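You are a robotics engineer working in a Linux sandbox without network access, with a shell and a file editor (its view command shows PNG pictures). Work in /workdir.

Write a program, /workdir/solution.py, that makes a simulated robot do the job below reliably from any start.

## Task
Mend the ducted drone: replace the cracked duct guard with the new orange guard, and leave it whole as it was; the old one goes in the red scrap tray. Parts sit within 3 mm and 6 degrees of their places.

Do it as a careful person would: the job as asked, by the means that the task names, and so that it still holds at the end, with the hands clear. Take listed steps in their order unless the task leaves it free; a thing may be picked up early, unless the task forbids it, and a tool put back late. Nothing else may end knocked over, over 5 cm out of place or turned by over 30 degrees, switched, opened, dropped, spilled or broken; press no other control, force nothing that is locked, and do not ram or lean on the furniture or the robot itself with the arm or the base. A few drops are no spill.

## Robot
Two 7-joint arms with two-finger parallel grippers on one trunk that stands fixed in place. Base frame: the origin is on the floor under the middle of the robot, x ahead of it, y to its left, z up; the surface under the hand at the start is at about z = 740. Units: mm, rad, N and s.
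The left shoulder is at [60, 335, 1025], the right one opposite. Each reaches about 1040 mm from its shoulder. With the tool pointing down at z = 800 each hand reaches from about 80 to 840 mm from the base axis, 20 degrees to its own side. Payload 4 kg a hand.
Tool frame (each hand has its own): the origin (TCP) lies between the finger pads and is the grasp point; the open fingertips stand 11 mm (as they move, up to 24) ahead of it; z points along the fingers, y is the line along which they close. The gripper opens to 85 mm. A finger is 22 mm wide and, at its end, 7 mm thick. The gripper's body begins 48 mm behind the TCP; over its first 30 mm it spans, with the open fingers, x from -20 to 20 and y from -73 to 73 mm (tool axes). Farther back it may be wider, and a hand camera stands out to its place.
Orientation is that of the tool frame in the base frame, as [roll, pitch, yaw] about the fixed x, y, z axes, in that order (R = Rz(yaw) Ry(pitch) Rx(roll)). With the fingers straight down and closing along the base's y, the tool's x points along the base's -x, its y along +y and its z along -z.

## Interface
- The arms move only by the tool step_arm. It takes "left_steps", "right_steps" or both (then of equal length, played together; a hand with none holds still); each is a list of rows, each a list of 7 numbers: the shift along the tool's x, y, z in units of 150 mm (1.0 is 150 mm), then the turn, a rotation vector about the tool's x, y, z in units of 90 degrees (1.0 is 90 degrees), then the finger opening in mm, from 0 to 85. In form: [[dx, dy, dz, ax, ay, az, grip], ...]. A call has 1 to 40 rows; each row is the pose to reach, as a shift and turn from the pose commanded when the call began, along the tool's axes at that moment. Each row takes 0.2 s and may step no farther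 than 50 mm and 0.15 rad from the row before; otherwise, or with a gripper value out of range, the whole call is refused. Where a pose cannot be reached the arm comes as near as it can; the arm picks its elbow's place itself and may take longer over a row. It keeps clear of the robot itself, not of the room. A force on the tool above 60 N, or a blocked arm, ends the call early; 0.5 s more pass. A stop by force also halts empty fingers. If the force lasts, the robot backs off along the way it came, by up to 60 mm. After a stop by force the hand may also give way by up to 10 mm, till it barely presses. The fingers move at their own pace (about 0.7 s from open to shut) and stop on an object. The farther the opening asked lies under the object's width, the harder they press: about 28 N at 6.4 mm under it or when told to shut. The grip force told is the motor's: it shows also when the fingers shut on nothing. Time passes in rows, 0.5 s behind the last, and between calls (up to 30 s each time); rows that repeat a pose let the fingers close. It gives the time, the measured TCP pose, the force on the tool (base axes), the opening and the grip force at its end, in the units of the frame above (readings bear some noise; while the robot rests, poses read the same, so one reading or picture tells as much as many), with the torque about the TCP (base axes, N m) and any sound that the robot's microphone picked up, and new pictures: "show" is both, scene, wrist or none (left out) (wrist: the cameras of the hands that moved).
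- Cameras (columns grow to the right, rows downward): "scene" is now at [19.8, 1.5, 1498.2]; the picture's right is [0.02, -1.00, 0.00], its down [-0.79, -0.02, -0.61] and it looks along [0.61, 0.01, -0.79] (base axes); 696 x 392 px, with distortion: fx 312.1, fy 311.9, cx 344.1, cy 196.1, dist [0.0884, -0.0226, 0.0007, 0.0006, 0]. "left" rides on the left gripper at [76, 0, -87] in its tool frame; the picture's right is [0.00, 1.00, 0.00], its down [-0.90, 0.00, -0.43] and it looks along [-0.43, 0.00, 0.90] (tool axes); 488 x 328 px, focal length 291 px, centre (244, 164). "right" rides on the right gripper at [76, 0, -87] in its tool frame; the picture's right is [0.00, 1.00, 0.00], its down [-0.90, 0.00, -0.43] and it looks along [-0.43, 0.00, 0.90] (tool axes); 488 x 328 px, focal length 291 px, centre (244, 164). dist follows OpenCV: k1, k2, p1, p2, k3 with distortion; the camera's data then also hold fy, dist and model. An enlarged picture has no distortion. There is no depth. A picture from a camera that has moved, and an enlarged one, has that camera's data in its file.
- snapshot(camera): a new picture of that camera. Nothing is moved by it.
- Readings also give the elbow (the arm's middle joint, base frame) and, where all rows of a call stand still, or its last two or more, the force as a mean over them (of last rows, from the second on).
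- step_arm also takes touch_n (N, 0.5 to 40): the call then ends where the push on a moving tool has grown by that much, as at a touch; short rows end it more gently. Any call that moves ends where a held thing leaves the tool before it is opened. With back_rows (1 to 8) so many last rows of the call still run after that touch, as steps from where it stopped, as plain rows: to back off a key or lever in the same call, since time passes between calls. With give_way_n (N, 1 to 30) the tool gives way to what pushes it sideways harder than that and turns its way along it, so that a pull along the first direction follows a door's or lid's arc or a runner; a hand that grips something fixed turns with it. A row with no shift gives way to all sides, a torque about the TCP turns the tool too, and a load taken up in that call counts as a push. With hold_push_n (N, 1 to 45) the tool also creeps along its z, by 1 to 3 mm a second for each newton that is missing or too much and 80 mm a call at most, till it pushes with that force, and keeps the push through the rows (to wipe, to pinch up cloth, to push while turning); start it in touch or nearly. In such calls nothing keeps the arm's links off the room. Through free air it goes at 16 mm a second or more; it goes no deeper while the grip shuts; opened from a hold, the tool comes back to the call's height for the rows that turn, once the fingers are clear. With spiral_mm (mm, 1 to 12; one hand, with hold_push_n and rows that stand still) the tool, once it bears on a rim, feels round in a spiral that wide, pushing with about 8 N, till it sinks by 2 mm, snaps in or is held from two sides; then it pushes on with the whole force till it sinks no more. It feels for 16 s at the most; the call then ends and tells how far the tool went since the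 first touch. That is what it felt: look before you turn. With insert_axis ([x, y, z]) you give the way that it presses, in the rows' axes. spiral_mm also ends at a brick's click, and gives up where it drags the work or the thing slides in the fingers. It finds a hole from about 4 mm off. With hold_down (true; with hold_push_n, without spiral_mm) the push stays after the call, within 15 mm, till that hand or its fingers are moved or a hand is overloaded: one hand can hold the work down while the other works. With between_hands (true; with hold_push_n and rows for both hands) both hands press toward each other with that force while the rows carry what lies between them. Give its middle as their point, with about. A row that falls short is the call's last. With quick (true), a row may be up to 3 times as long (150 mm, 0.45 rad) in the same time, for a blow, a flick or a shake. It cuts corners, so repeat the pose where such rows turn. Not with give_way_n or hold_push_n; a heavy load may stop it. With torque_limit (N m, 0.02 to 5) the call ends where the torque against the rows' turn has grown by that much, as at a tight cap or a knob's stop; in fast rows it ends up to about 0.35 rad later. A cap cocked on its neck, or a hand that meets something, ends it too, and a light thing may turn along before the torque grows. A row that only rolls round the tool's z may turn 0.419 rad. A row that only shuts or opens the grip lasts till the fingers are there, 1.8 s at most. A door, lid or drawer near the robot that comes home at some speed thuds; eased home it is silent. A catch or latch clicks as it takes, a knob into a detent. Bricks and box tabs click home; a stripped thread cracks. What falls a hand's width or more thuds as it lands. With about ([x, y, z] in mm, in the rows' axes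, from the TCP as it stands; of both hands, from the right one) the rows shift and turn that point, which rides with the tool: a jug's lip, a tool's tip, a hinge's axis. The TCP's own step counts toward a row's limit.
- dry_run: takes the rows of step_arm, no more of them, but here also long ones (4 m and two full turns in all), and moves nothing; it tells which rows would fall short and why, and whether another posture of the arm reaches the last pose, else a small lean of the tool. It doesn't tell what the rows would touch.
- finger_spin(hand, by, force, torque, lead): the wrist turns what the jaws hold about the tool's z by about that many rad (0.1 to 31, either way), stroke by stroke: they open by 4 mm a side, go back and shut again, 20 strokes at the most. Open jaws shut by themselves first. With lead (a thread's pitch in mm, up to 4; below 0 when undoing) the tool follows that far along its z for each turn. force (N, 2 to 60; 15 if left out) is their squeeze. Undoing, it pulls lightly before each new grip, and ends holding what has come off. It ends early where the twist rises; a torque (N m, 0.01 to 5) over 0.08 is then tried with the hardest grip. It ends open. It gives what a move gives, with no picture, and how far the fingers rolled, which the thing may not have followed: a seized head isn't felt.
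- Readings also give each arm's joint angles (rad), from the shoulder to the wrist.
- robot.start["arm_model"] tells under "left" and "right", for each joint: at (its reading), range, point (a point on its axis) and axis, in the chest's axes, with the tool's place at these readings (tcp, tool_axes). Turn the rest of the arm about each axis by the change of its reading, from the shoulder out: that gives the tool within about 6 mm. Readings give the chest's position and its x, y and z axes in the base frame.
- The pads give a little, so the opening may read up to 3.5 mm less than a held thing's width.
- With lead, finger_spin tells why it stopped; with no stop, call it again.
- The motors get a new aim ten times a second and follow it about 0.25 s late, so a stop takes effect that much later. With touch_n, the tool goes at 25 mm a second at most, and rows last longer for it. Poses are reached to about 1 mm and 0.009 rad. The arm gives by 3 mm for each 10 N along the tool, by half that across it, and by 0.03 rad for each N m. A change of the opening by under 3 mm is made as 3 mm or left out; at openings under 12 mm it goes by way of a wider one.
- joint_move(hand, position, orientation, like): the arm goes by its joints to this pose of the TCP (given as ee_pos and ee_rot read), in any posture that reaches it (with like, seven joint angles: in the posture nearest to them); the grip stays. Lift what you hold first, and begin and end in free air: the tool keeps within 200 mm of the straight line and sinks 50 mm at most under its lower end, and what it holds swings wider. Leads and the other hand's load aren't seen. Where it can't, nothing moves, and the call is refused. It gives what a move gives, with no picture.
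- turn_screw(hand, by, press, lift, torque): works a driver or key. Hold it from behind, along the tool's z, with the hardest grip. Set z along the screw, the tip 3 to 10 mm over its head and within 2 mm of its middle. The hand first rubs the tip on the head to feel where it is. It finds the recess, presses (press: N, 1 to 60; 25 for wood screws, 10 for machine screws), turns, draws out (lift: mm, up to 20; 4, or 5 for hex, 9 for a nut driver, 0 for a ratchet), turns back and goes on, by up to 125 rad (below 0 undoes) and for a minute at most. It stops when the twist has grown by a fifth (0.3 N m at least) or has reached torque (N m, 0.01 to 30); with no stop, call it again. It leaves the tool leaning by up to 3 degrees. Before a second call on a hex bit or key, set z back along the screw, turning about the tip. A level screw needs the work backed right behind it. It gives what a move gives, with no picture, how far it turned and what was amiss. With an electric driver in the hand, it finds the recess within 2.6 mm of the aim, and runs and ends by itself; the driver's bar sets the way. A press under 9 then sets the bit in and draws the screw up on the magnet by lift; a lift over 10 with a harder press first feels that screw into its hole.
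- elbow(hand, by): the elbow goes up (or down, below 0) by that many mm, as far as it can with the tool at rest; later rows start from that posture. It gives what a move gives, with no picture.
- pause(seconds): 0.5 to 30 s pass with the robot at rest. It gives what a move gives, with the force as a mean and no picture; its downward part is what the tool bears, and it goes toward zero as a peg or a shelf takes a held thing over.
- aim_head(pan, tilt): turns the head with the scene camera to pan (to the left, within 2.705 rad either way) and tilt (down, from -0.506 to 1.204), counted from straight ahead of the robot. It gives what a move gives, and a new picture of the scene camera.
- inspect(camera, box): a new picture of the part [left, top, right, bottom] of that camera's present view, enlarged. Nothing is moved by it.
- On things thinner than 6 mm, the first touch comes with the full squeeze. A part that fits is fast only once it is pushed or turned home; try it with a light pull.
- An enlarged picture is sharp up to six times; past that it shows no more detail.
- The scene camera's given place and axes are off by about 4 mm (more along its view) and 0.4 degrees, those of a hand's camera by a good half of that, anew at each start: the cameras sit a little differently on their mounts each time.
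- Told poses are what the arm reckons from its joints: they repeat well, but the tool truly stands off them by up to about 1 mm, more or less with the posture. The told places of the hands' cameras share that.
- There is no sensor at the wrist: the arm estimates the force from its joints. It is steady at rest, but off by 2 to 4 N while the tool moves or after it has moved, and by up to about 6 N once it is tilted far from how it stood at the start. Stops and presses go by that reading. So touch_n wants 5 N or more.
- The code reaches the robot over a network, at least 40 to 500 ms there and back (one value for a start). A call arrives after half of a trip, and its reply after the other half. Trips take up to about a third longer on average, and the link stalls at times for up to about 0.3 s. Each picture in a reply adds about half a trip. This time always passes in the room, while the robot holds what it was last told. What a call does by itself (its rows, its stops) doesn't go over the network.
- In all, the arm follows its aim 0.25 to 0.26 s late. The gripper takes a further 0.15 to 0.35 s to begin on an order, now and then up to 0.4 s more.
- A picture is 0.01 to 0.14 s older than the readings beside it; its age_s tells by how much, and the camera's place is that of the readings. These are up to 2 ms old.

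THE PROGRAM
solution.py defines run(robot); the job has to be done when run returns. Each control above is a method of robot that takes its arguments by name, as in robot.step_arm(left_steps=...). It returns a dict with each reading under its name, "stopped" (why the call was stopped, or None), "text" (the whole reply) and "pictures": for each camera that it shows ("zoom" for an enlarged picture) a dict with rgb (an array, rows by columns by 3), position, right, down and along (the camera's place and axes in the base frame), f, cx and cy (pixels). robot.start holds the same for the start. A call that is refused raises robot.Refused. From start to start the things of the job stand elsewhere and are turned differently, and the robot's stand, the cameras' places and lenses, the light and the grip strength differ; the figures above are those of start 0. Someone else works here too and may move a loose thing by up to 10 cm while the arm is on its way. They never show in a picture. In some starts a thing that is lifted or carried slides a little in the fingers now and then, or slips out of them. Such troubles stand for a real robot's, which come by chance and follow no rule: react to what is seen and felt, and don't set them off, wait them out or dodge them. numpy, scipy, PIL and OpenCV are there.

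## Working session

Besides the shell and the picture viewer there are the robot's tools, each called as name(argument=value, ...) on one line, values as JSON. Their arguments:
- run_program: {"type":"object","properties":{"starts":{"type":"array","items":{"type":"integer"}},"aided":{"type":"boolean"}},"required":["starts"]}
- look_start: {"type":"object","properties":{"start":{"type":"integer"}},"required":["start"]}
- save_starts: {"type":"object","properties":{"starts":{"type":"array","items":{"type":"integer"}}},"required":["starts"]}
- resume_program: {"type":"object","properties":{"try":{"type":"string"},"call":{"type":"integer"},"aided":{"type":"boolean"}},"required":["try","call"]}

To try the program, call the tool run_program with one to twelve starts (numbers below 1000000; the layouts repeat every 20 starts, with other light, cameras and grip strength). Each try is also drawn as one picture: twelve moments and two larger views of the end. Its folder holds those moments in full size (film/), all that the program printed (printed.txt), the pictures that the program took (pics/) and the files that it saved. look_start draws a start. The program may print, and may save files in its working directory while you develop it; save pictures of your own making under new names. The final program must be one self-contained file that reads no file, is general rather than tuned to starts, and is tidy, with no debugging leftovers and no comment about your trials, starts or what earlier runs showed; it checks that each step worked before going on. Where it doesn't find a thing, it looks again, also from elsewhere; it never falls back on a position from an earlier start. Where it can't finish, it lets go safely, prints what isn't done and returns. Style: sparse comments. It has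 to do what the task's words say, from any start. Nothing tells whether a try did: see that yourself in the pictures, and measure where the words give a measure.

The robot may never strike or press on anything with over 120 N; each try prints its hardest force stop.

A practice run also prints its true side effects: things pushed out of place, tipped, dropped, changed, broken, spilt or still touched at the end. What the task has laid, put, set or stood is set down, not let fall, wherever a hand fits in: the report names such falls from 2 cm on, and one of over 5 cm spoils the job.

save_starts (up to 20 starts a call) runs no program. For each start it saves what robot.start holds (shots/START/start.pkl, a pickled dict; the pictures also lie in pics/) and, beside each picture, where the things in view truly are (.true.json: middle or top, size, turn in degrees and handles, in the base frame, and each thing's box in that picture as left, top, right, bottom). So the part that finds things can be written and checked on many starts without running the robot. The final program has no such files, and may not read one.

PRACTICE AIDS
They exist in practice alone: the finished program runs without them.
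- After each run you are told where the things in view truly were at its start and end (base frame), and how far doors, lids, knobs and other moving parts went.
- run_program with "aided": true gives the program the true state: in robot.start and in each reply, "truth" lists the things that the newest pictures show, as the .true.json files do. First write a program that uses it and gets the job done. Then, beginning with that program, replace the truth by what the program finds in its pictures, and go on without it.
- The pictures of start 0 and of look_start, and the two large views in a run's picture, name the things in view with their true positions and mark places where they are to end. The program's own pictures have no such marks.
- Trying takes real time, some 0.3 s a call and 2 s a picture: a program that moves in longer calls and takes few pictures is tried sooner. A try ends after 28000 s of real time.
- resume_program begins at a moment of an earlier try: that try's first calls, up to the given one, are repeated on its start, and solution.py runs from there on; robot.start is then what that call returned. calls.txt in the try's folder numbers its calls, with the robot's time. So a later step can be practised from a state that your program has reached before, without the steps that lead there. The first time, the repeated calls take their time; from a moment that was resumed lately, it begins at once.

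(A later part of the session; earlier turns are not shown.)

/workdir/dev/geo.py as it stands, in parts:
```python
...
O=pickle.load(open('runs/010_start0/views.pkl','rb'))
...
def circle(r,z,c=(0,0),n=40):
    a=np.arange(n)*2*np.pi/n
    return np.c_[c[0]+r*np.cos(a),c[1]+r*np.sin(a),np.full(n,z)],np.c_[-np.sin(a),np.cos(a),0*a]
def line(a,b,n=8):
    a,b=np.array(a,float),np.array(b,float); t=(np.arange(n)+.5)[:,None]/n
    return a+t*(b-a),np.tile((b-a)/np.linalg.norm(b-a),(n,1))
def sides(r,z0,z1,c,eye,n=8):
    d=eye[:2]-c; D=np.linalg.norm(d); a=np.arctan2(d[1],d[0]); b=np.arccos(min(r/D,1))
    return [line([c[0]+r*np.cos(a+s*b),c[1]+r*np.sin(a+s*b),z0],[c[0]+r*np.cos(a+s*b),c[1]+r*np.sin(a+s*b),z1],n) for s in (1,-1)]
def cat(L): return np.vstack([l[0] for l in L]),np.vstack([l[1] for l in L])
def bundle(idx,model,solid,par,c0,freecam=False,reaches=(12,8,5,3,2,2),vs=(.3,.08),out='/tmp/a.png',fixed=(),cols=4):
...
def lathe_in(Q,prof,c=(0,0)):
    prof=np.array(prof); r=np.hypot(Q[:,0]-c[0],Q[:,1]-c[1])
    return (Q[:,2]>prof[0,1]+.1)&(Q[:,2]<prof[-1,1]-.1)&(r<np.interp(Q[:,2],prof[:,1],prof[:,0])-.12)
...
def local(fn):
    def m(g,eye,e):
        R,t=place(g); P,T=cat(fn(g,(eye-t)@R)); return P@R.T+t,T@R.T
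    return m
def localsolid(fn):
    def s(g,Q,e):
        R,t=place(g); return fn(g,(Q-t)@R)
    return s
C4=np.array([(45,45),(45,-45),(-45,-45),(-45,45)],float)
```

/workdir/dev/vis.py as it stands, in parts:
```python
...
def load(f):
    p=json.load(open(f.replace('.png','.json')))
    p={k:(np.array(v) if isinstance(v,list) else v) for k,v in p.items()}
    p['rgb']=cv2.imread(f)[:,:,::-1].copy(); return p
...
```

View /tmp/b.png

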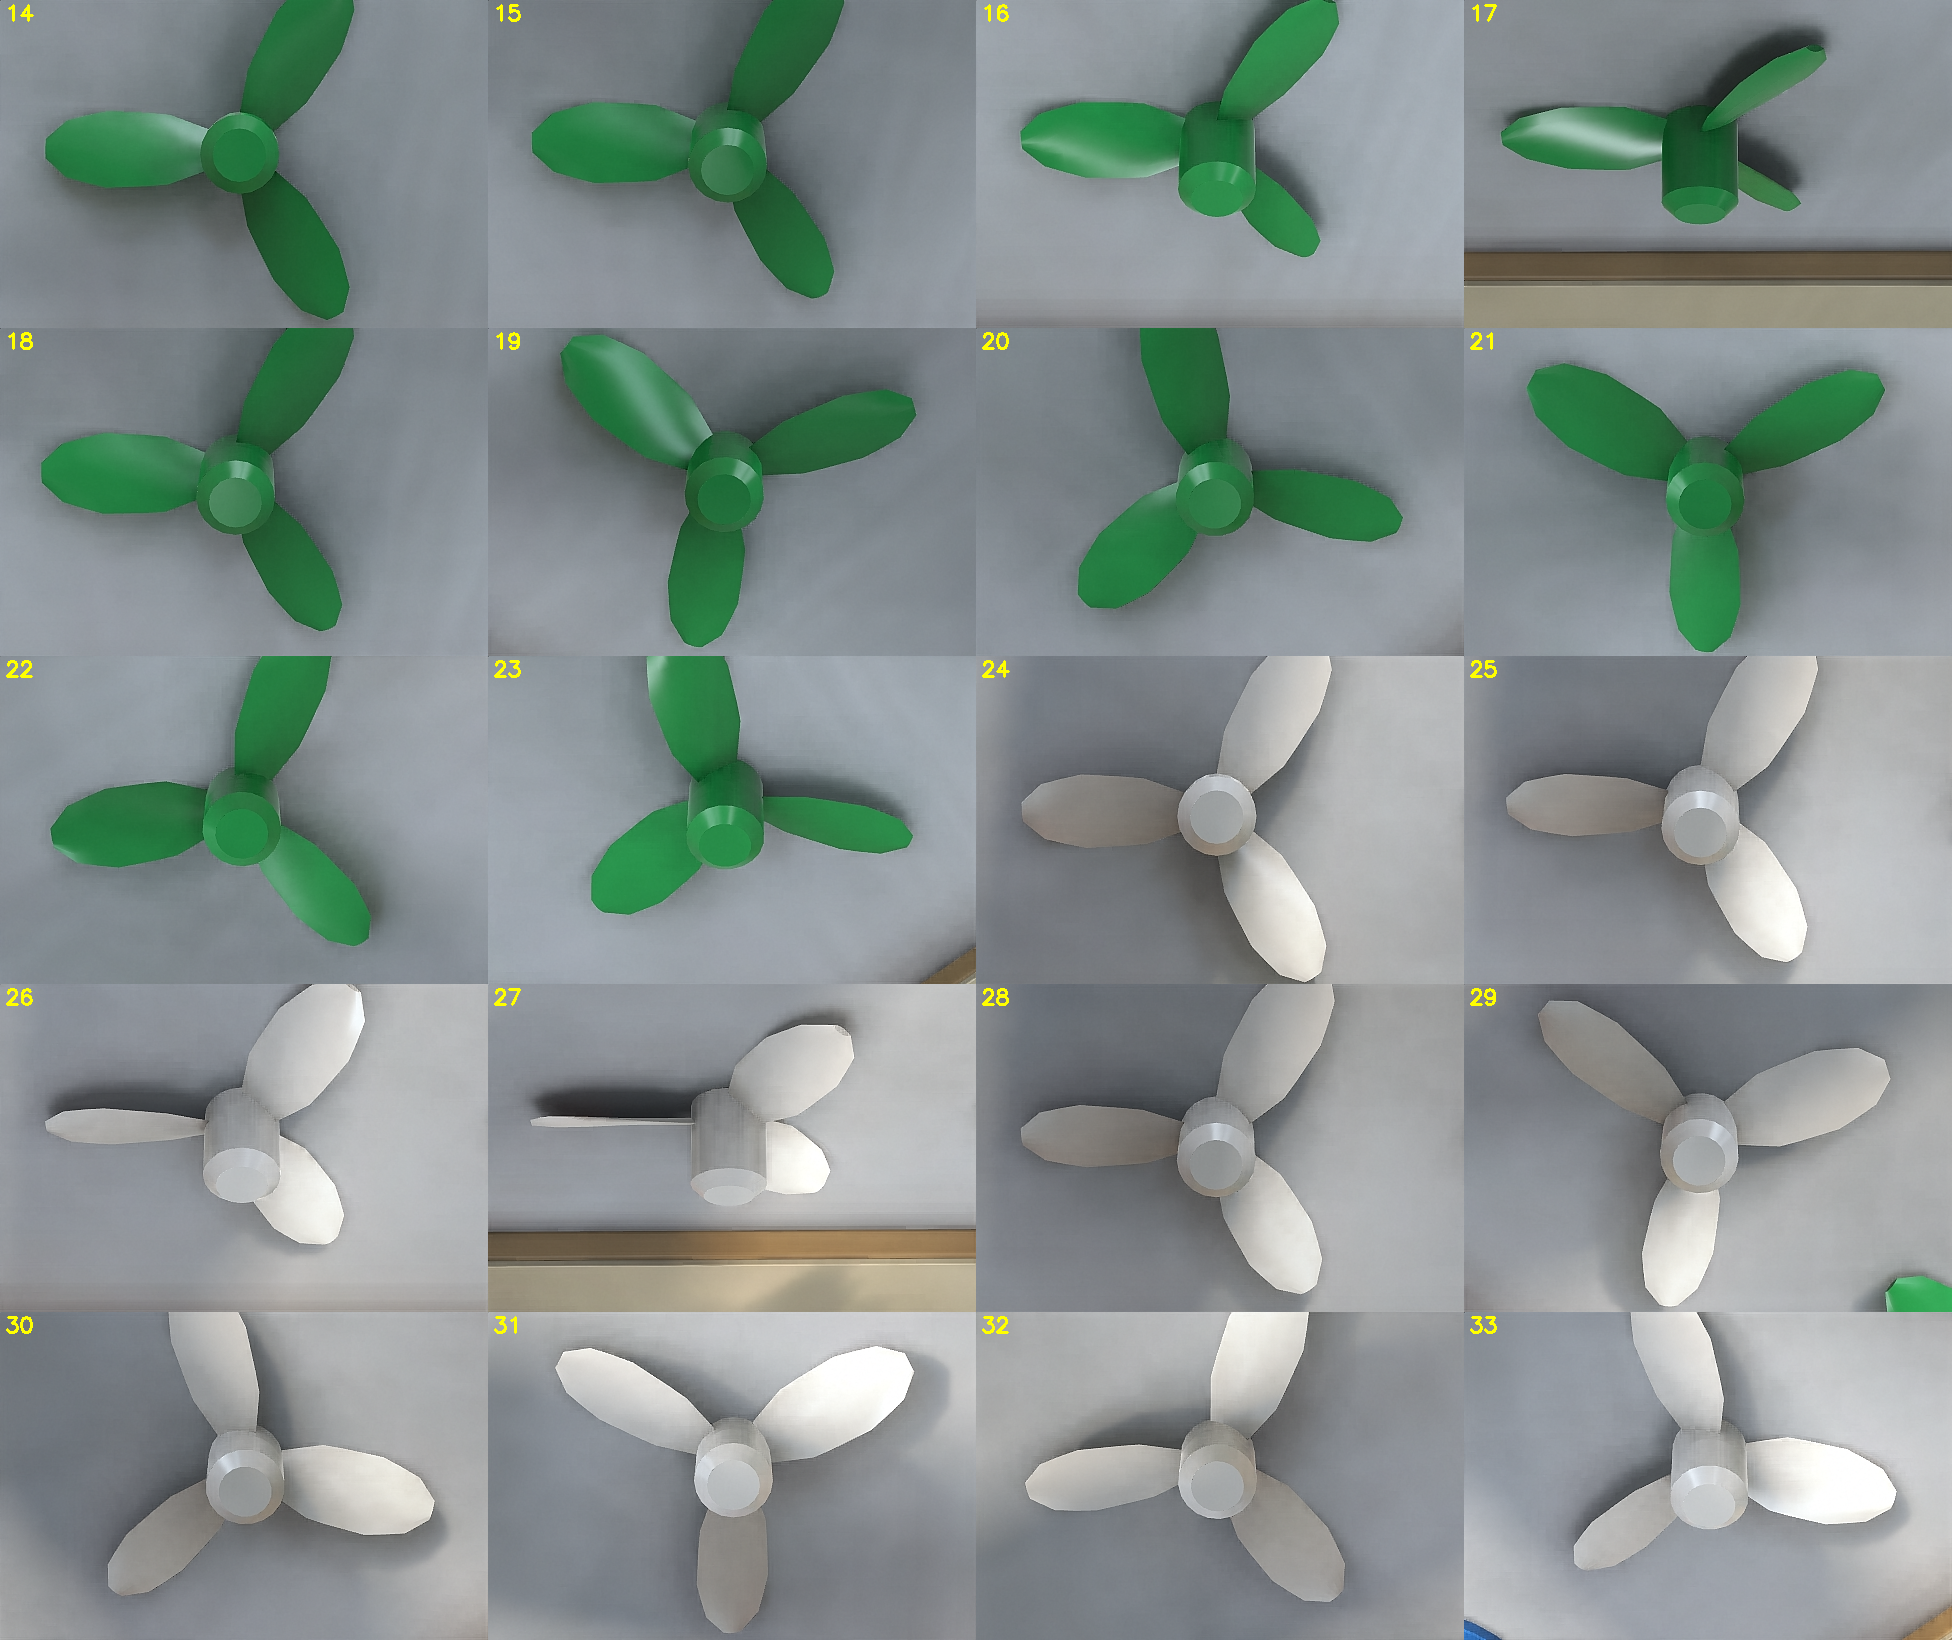

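```bash
cd /workdir; cat > /tmp/t2.py <<'E'
import sys; sys.path.insert(0,'dev')
from geo import *
N=6
def mk(hand):
    def fr(g,eye):
        c=np.zeros(2)
        L=[circle(g['r'],g['z1'],c,24),circle(g['r2'],g['z2'],c,24),circle(g['r'],0,c,24)]+sides(g['r'],0,g['z1'],c,eye,6)
        for k in range(3):
            R=Rot.from_euler('z',-90+120*k,degrees=True).as_matrix()
            for s in (1,-1):
                V=[R@np.array([g['s%d'%j],s*g['w%d'%j],g['zb']+s*hand*g['h%d'%j]]) for j in range(N)]
                L+=[line(a,b,4) for a,b in zip(V,V[1:])]
            L+=[line(R@[g['s5'],g['w5'],g['zb']+hand*g['h5']],R@[g['s5'],-g['w5'],g['zb']-hand*g['h5']],2)]
        return L
    return fr
def so(g,Q): return lathe_in(Q,[(g['r'],0),(g['r'],g['z1']),(g['r2'],g['z2'])])
c0=np.array([-2.799,1.309,1.65,.128,-.076,.188])
for idx,hand,y in ((range(14,24),-1,60),(range(24,34),1,-90)):
    par=dict(x=400,y=y,z=740,yaw=0,r=6,z1=14,r2=4,z2=16,zb=3)
    for j,(s,w,h) in enumerate([(5,3.3,1.6),(12,5.5,2.2),(20,6.5,2),(26,5.6,1.5),(31,3.3,.8),(33,1,.2)]): par.update({'s%d'%j:s,'w%d'%j:w,'h%d'%j:h})
    print([t for t in O[idx[0]]['truth'] if 'prop' in t['name']])
    g,c=bundle(idx,local(mk(hand)),localsolid(so),par,c0,fixed=('z','s0'),reaches=(14,10,8,5,3,2),out='/tmp/a%d.png'%(hand+1),cols=4)
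E
time python /tmp/t2.py; python -c "
import cv2,numpy as np
cv2.imwrite('/tmp/a.png',np.vstack([cv2.imread('/tmp/a0.png')[:656],cv2.imread('/tmp/a2.png')[:656]]))"
```

```text
[{'name': 'green propeller', 'centre': [400.0, -23.0, 748.0], 'size': [49.0, 56.0, 16.0], 'yaw': -91.0, 'tilt': 0, 'foot_top_z': [740.0, 756.0]}, {'name': 'white propeller', 'centre': [321.0, -23.0, 748.0], 'size': [49.0, 56.0, 16.0], 'yaw': -90.0, 'tilt': 0, 'foot_top_z': [740.0, 756.0]}, {'name': 'green propeller', 'centre': [400.0, 52.0, 748.0], 'size': [49.0, 56.0, 16.0], 'yaw': -90.0, 'tilt': 0, 'foot_top_z': [740.0, 756.0]}, {'name': 'white propeller', 'centre': [400.0, -97.0, 748.0], 'size': [49.0, 56.0, 16.0], 'yaw': -90.0, 'tilt': 0, 'foot_top_z': [740.0, 756.0]}]
{'x': 399.72, 'y': 58.8, 'z': 740.0, 'yaw': -0.48, 'r': 5.98, 'z1': 13.74, 'r2': 3.98, 'z2': 15.78, 'zb': 2.74, 's0': 5.0, 'w0': 3.08, 'h0': -1.88, 's1': 11.83, 'w1': 5.51, 'h1': -2.85, 's2': 21.6, 'w2': 6.08, 'h2': -2.31, 's3': 28.03, 'w3': 4.56, 'h3': -1.34, 's4': 28.66, 'w4': 4.1, 'h4': -1.19, 's5': 31.64, 'w5': 1.49, 'h5': -0.37}
cam [-2.799  1.309  1.65   0.128 -0.076  0.188] dv rms [0.18 0.04 0.13 0.02 0.02 0.02] med res 0.10985682569801279
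[{'name': 'green propeller', 'centre': [400.0, -23.0, 748.0], 'size': [49.0, 56.0, 16.0], 'yaw': -91.0, 'tilt': 0, 'foot_top_z': [740.0, 756.0]}, {'name': 'white propeller', 'centre': [321.0, -23.0, 748.0], 'size': [49.0, 56.0, 16.0], 'yaw': -90.0, 'tilt': 0, 'foot_top_z': [740.0, 756.0]}, {'name': 'green propeller', 'centre': [400.0, 52.0, 748.0], 'size': [49.0, 56.0, 16.0], 'yaw': -90.0, 'tilt': 0, 'foot_top_z': [740.0, 756.0]}, {'name': 'white propeller', 'centre': [400.0, -97.0, 748.0], 'size': [49.0, 56.0, 16.0], 'yaw': -90.0, 'tilt': 0, 'foot_top_z': [740.0, 756.0]}]
{'x': 400.6, 'y': -90.81, 'z': 740.0, 'yaw': -0.22, 'r': 6.0, 'z1': 13.62, 'r2': 3.98, 'z2': 15.65, 'zb': 2.62, 's0': 5.0, 'w0': 3.07, 'h0': -1.88, 's1': 11.82, 'w1': 5.52, 'h1': -2.82, 's2': 21.63, 'w2': 6.09, 'h2': -2.29, 's3': 28.14, 'w3': 4.55, 'h3': -1.32, 's4': 28.9, 'w4': 3.91, 'h4': -1.13, 's5': 31.69, 'w5': 1.46, 'h5': -0.34}
cam [-2.799  1.309  1.65   0.128 -0.076  0.188] dv rms [0.17 0.06 0.11 0.02 0.02 0.01] med res 0.10331239411115535
real	0m48.558s
user	0m54.762s
sys	0m0.136s
```

View /tmp/a.png

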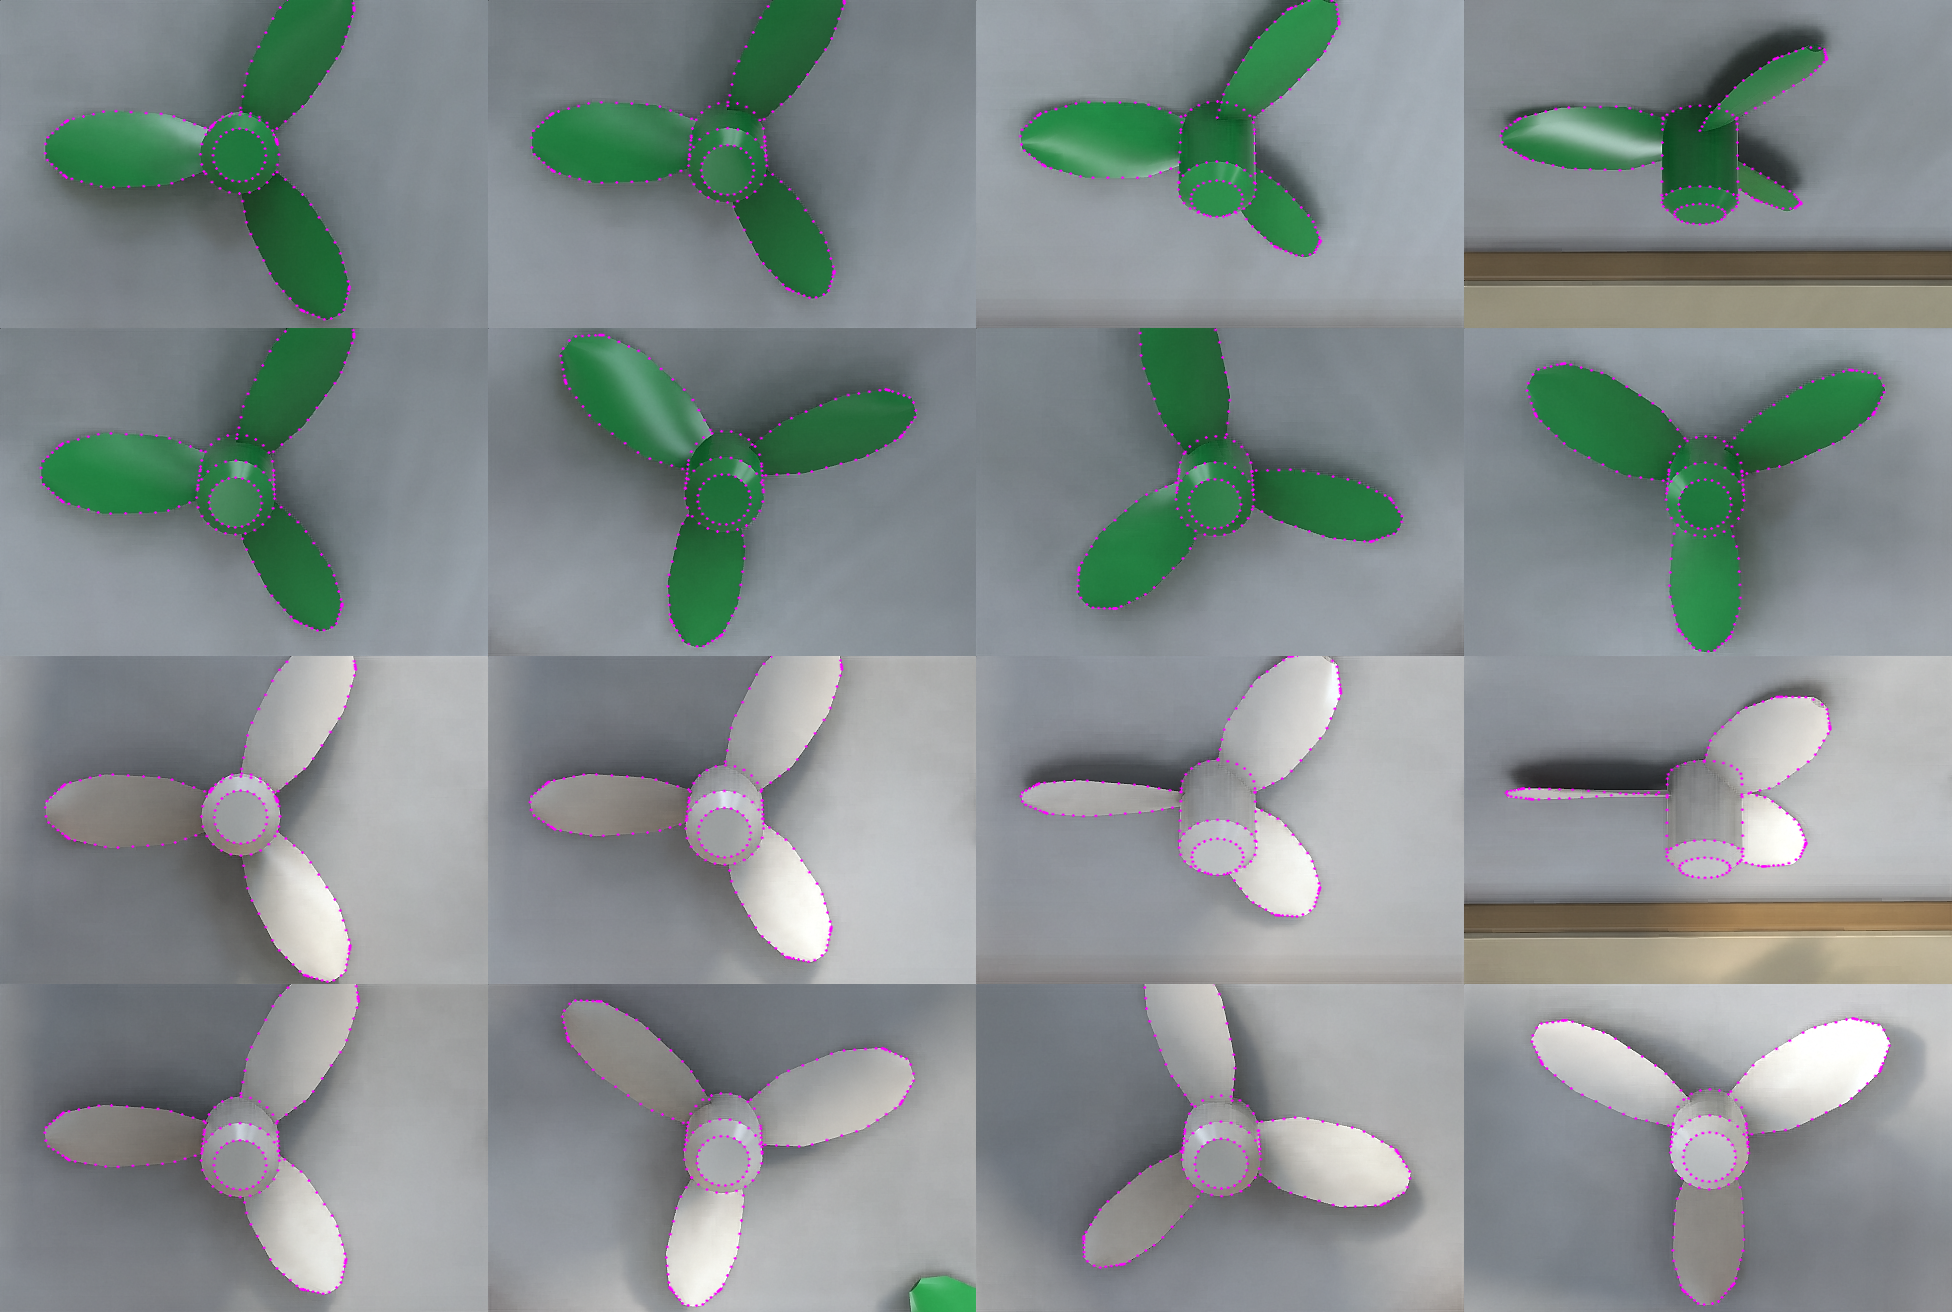

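```bash
cd /workdir; cat > dev/mv.py <<'E'
import sys,pickle,numpy as np,cv2
O=pickle.load(open('runs/010_start0/views.pkl','rb'))
def m(idx,out,cols=5):
    ims=[]
    for i in idx:
        im=O[i]['pic']['rgb'].copy(); cv2.putText(im,str(i),(5,20),0,.7,(255,255,0),2); ims.append(im)
    while len(ims)%cols: ims.append(ims[0]*0)
    cv2.imwrite(out,np.vstack([np.hstack(ims[k:k+cols]) for k in range(0,len(ims),cols)])[:,:,::-1])
m(range(int(sys.argv[1]),int(sys.argv[2])),sys.argv[3],4)
E
python dev/mv.py 34 59 /tmp/b.png
```

```text
(no output)
```

View /tmp/b.png

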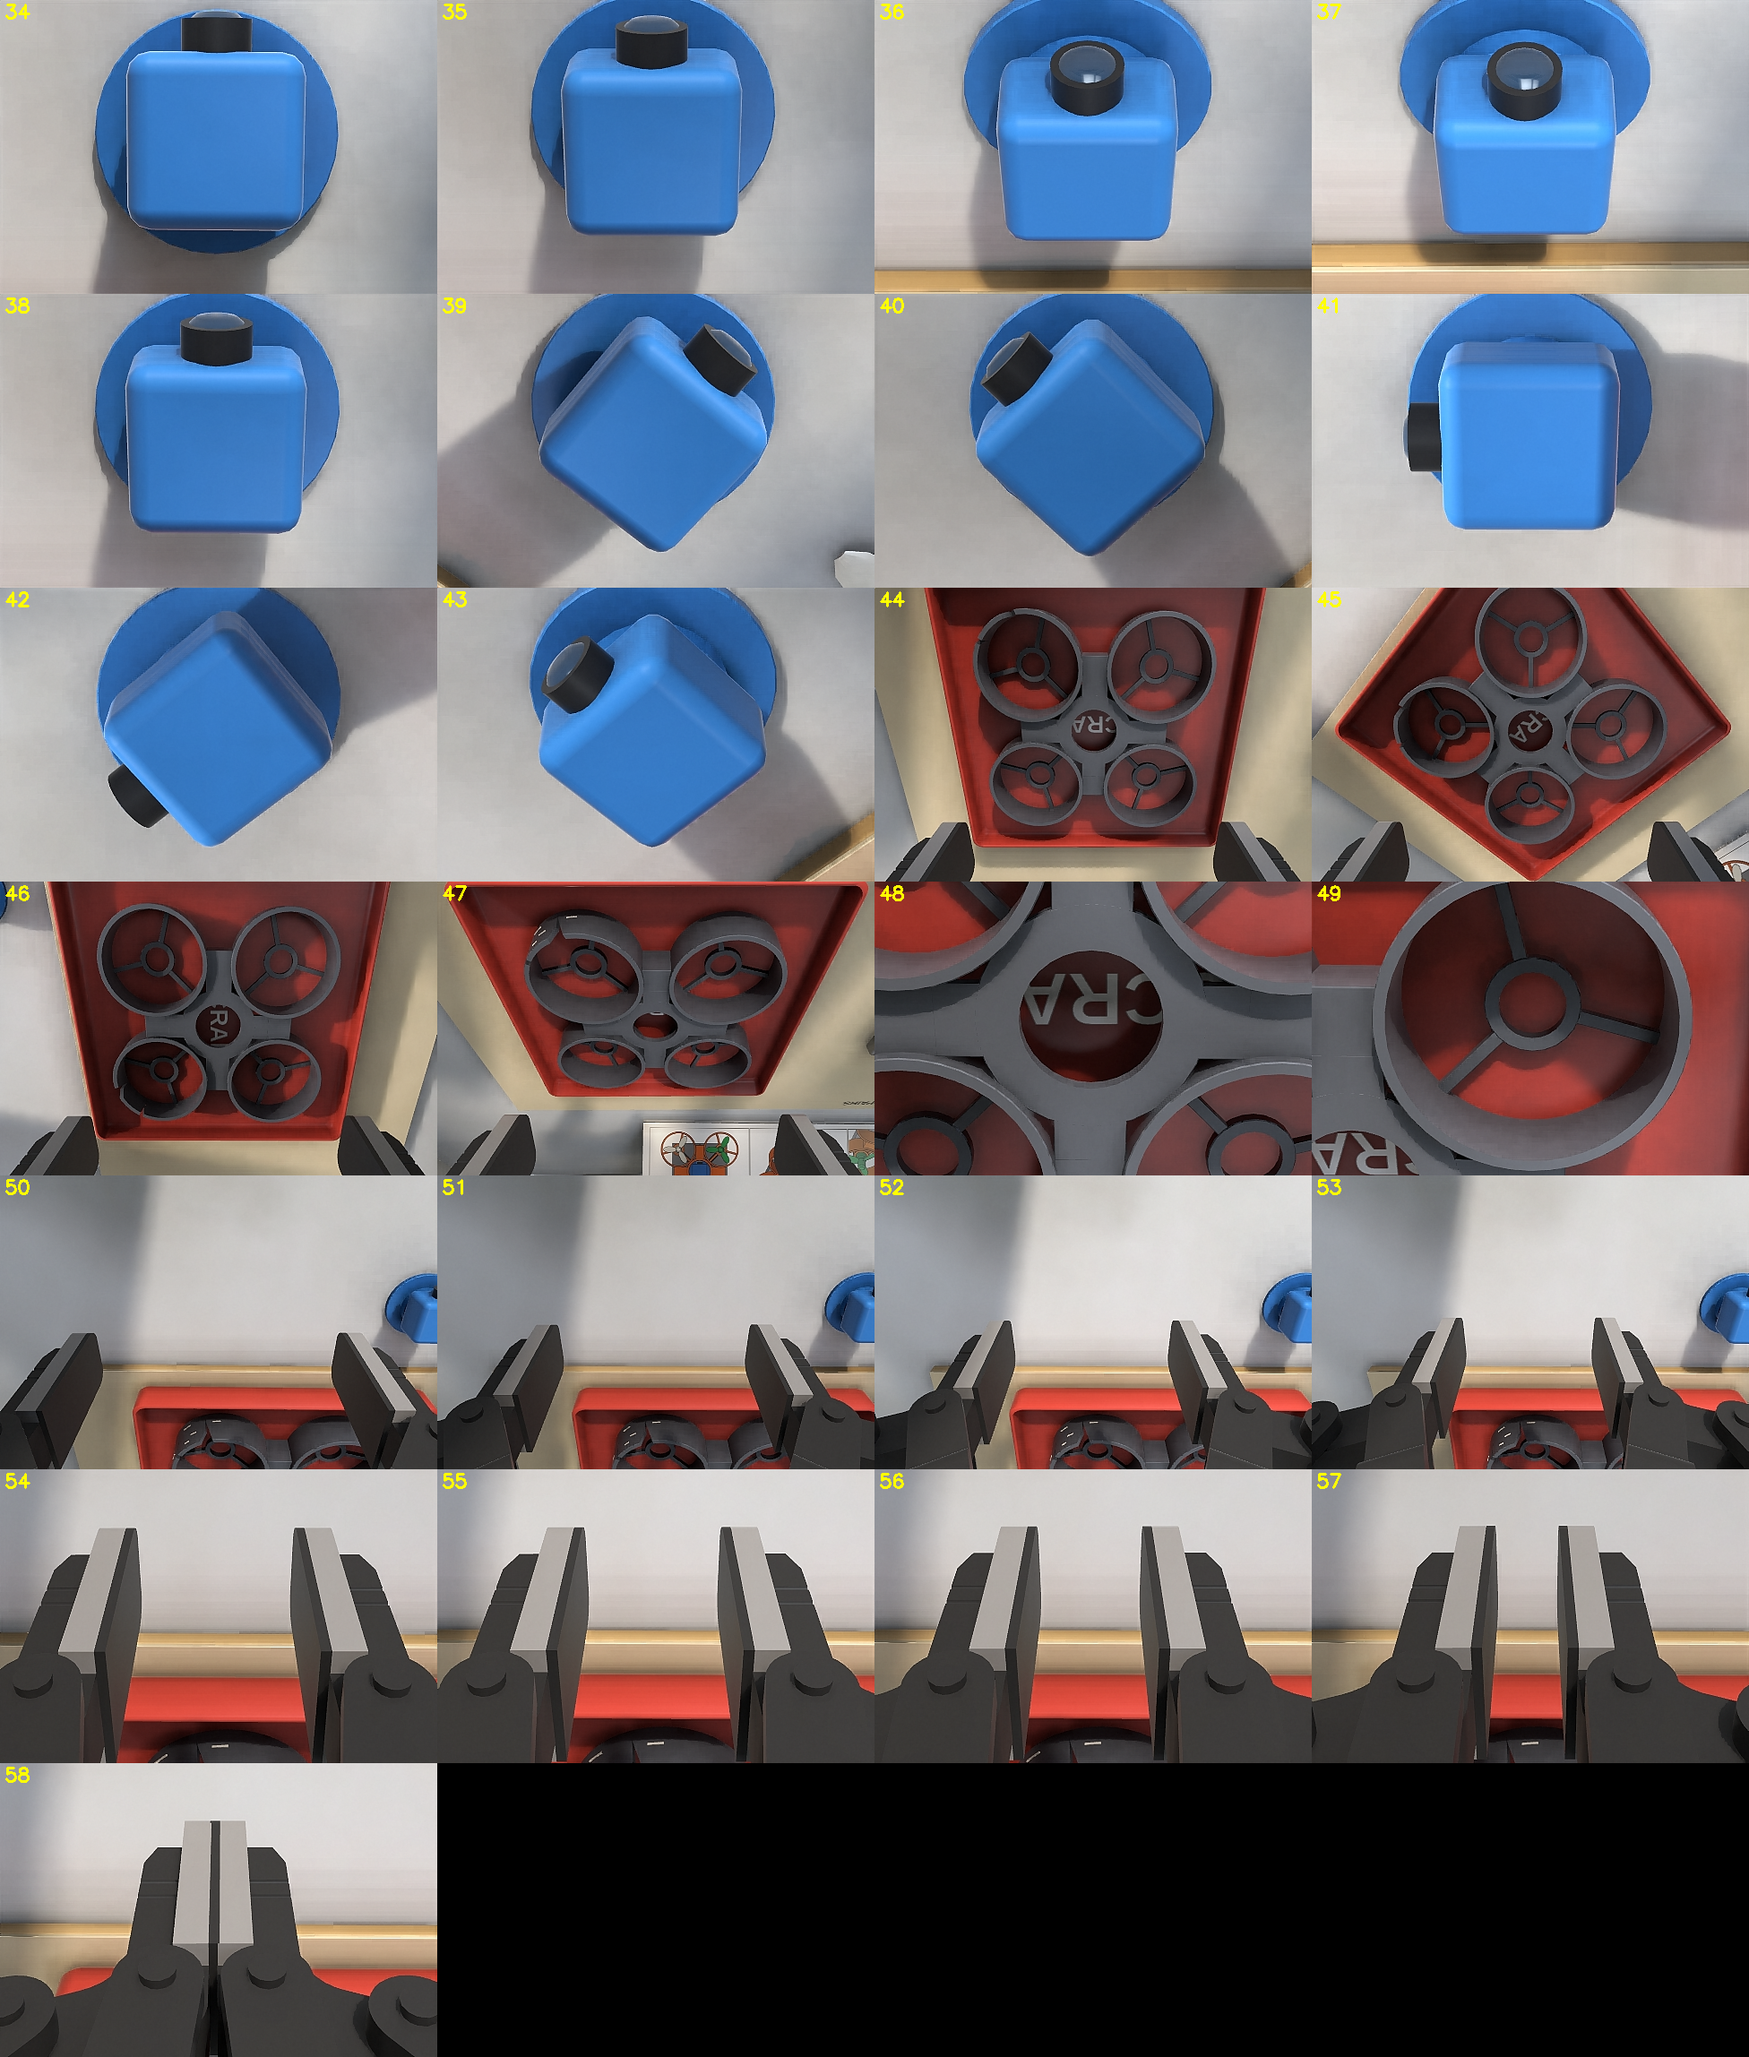

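```bash
cd /workdir; cat > /tmp/t3.py <<'E'
import sys; sys.path.insert(0,'dev')
from geo import *
c0=np.array([-2.799,1.309,1.65,.128,-.076,.188])
def rbox(cen,half,r,eye):
    L=[]; h=np.array(half)-r
    for ax in range(3):
        i,j=(ax+1)%3,(ax+2)%3
        for si in (1,-1):
            for sj in (1,-1):
                p=np.array(cen,float); p[i]+=si*h[i]; p[j]+=sj*h[j]
                d=(eye-p)[[i,j]]; a=np.arctan2(d[1],d[0]); b=np.arccos(r/np.linalg.norm(d))
                for s in (1,-1):
                    q=p.copy(); q[i]+=r*np.cos(a+s*b); q[j]+=r*np.sin(a+s*b)
                    ok=si*np.cos(a+s*b)>0 and sj*np.sin(a+s*b)>0
                    if not ok: q=np.array(cen,float)
                    e=np.zeros(3); e[ax]=h[ax]*(1 if ok else .1)
                    L.append(line(q-e,q+e,10))
    return L
def fr(g,eye):
    c=np.zeros(2)
    L=[circle(g['r'],g['t'],c,60),circle(g['r'],0,c,60)]+rbox([g['cx'],0,(g['z0']+g['z1'])/2],[g['a'],g['b'],(g['z1']-g['z0'])/2],g['q'],eye)
    M=np.array([[0,0,-1],[0,1,0],[1,0,0.]]); o=np.array([0,0,g['lz']])
    e2=(eye-o)@M
    for P,T in [circle(g['lr'],g['a']-g['cx'],c,24),circle(g['lr'],g['lx'],c,24)]+sides(g['lr'],g['a'],g['lx'],c,e2,4): L.append((P@M.T+o,T@M.T))
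    return L
def so(g,Q):
    d=np.maximum(np.abs(Q-[g['cx'],0,(g['z0']+g['z1'])/2])-(np.array([g['a'],g['b'],(g['z1']-g['z0'])/2])-g['q']),0)
    return lathe_in(Q,[(g['r'],0),(g['r'],g['t'])])|(np.linalg.norm(d,axis=1)<g['q']-.12)|((np.hypot(Q[:,1],Q[:,2]-g['lz'])<g['lr']-.12)&(Q[:,0]<0)&(Q[:,0]>-g['lx']+.1))
par=dict(x=401,y=-170.5,z=740,yaw=0,r=23,t=3,cx=0,a=15,b=15,z0=8,z1=28,q=3,lz=19,lr=6,lx=21)
g,c=bundle(range(34,44),local(fr),localsolid(so),par,c0,fixed=('z',),reaches=(16,12,10,8,5,3,2),out='/tmp/a0.png')
E
cat > /tmp/t4.py <<'E'
import sys; sys.path.insert(0,'dev')
from geo import *
c0=np.array([-2.799,1.309,1.65,.128,-.076,.188])
def fr(g,eye):
    L=[circle(g['hr'],g['hz'])]
    for c in C4*g['d']/45:
        L+=[circle(g['ro'],g['H'],c,48),circle(g['ri'],g['H'],c,48),circle(g['ri'],0,c,48),circle(g['ro'],0,c,48),circle(g['qi'],g['qz'],c,24),circle(g['qo'],g['qz'],c,24),circle(g['qi'],0,c,24)]
        for k in range(3):
            a=np.arctan2(-c[1],-c[0])+k*2*np.pi/3; u=np.array([np.cos(a),np.sin(a)]); v=np.array([-u[1],u[0]])
            for s in (1,-1): L.append(line([*(c+u*14+s*v*g['sw']),g['sz']],[*(c+u*32+s*v*g['sw']),g['sz']],5))
    for k in range(4):
        u=np.array([np.cos(k*np.pi/2),np.sin(k*np.pi/2)]); v=np.array([-u[1],u[0]])
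        L.append(line([*(u*g['we']-v*7),g['wz']],[*(u*g['we']+v*7),g['wz']],6))
    return L
def so(g,Q):
    r=np.hypot(np.abs(Q[:,0])-g['d'],np.abs(Q[:,1])-g['d']); z=Q[:,2]; R=np.hypot(Q[:,0],Q[:,1])
    return (z>.1)&(((r>g['ri']+.12)&(r<g['ro']-.12)&(z<g['H']-.1))|((r>g['qi']+.12)&(r<g['qo']-.12)&(z<g['qz']-.1))|((r>g['ri']+.2)&(R>g['hr']+.12)&(np.abs(Q[:,:2]).max(1)<g['we']-.1)&(z>g['hz']-3)&(z<min(g['hz'],g['wz'])-.1)))
par=dict(x=575,y=-261.3,z=752,yaw=-1,d=45,ro=37,ri=34,H=24,qi=9,qo=12.5,qz=2,sw=1.7,sz=2,hr=16,hz=20,we=55,wz=20)
g,c=bundle(range(44,50),local(fr),localsolid(so),par,c0,fixed=('z',),reaches=(8,6,4,3,2),out='/tmp/a2.png')
E
(python /tmp/t3.py > /tmp/o3 &  python /tmp/t4.py >/tmp/o4; wait); cat /tmp/o3 /tmp/o4;  python -c "
import cv2,numpy as np
cv2.imwrite('/tmp/a.png',np.vstack([cv2.imread('/tmp/a0.png')[:656],cv2.imread('/tmp/a2.png')[:656]]))"
```

```text
{'x': 401.14, 'y': -170.75, 'z': 740.0, 'yaw': -0.5, 'r': 22.91, 't': 2.42, 'cx': -0.11, 'a': 15.02, 'b': 15.03, 'z0': 7.75, 'z1': 27.54, 'q': 4.06, 'lz': 18.79, 'lr': 5.93, 'lx': 20.68}
cam [-2.799  1.309  1.65   0.128 -0.076  0.188] dv rms [0.12 0.09 0.3  0.02 0.05 0.01] med res 0.31563663108215384
{'x': 574.29, 'y': -261.54, 'z': 752.0, 'yaw': -0.95, 'd': 44.98, 'ro': 36.88, 'ri': 33.89, 'H': 23.7, 'qi': 8.61, 'qo': 12.06, 'qz': 3.94, 'sw': 1.59, 'sz': 3.4, 'hr': 16.38, 'hz': 18.16, 'we': 53.98, 'wz': 19.29}
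cam [-2.799  1.309  1.65   0.128 -0.076  0.188] dv rms [0.07 0.05 0.2  0.04 0.05 0.01] med res 0.16914924190592426
```

View /tmp/a.png

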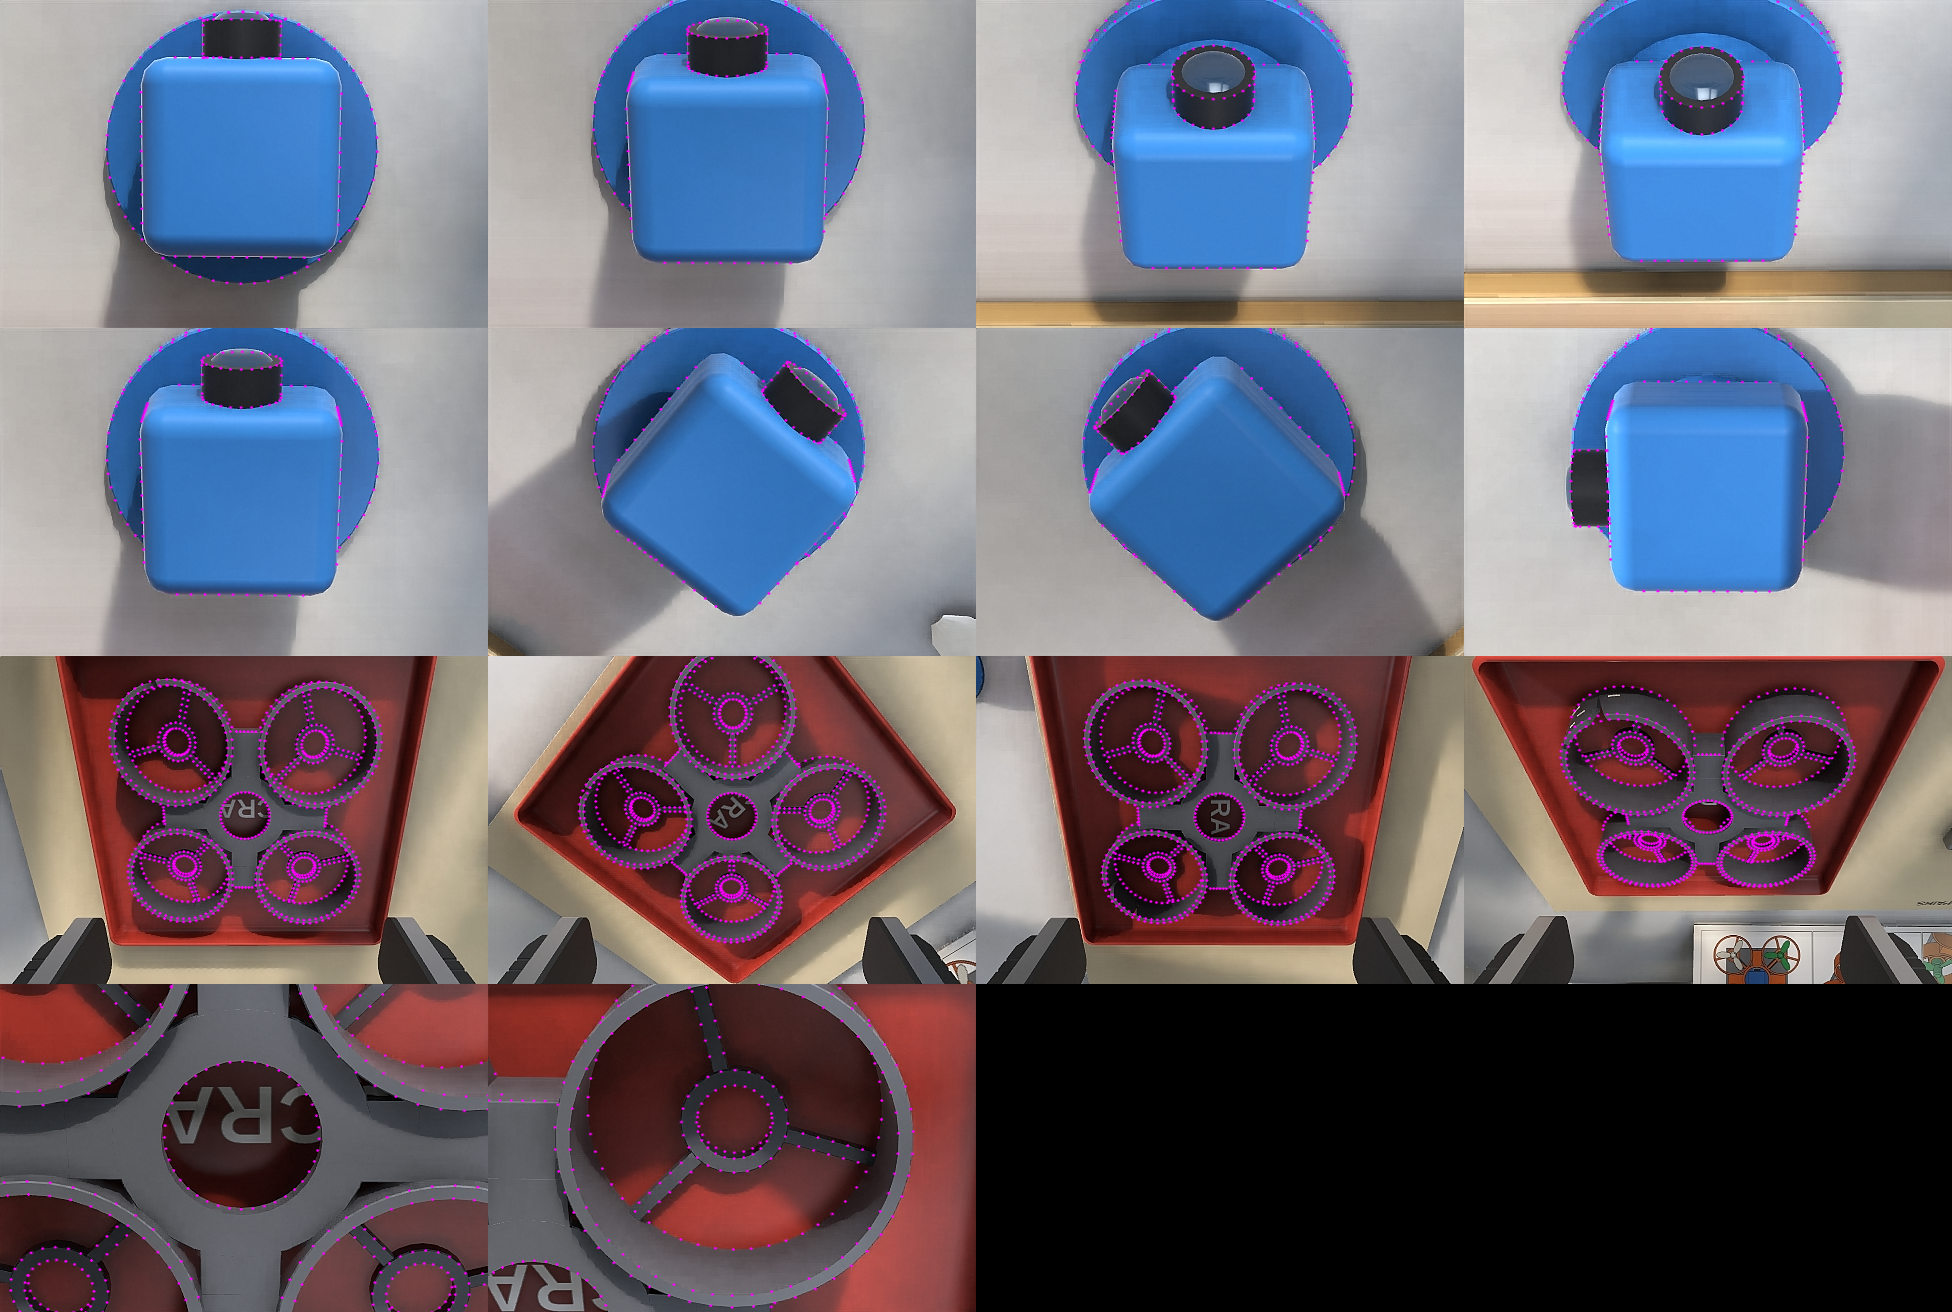

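```bash
cd /workdir; cat > /tmp/t5.py <<'E'
import sys; sys.path.insert(0,'dev')
from geo import *
c0=np.array([-2.799,1.309,1.65,.128,-.076,.188])
def fr(g,eye,e):
    w=e['op']/2+g['dw']; tip=g['t%d'%round(e['op'])]; L=[]; X=g['x1']
    for s in (1,-1):
        y=lambda a:s*(w+a)+g['y']
        L+=[line([X,y(g['rub']),tip-4],[X,y(g['rub']),tip-g['len']+1],12), line([X,y(g['th']),tip-8],[X,y(g['th']),tip-g['len']+1],12),
            line([X,y(0),tip-4],[X,y(0),tip-g['len']+1],12),
            line([X,y(g['rub']+.5),tip-g['len']],[X,y(g['th']-2),tip-g['len']],5),
            line([X,y(.7),tip],[X,y(g['th']-.5),tip],8),
            line([X-4,y(0),tip+g['dt']],[g['x0']+4,y(0),tip+g['dt']],8),
            line([g['x0'],y(0),tip-5],[g['x0'],y(0),tip-g['len']+5],12)]
    P,T=cat(L); return P@e['R'].T+e['p'],T@e['R'].T
def so(g,Q,e): return np.zeros(len(Q),bool)
par=dict(dw=0,y=0,x1=11,x0=-11,rub=1.5,th=7.5,len=37.5,dt=0,t85=10,t70=15.5,t60=18,t50=20,t30=22.5,t26=22.8,t20=23,t12=23.3)
g,c=bundle(range(50,58),fr,so,par,c0,reaches=(8,6,4,3,2),out='/tmp/a.png',vs=(.01,.002))
E
python /tmp/t5.py
```

```text
{'dw': 0.1, 'y': -0.45, 'x1': 10.88, 'x0': -11.1, 'rub': 1.6, 'th': 6.62, 'len': 34.02, 'dt': 3.57, 't85': 8.34, 't70': 13.68, 't60': 16.38, 't50': 18.47, 't30': 20.9, 't26': 21.64, 't20': 21.82, 't12': 22.01}
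cam [-2.799  1.309  1.65   0.128 -0.076  0.188] dv rms [0.03 0.03 0.   0.   0.   0.  ] med res 0.19270217649753166
```

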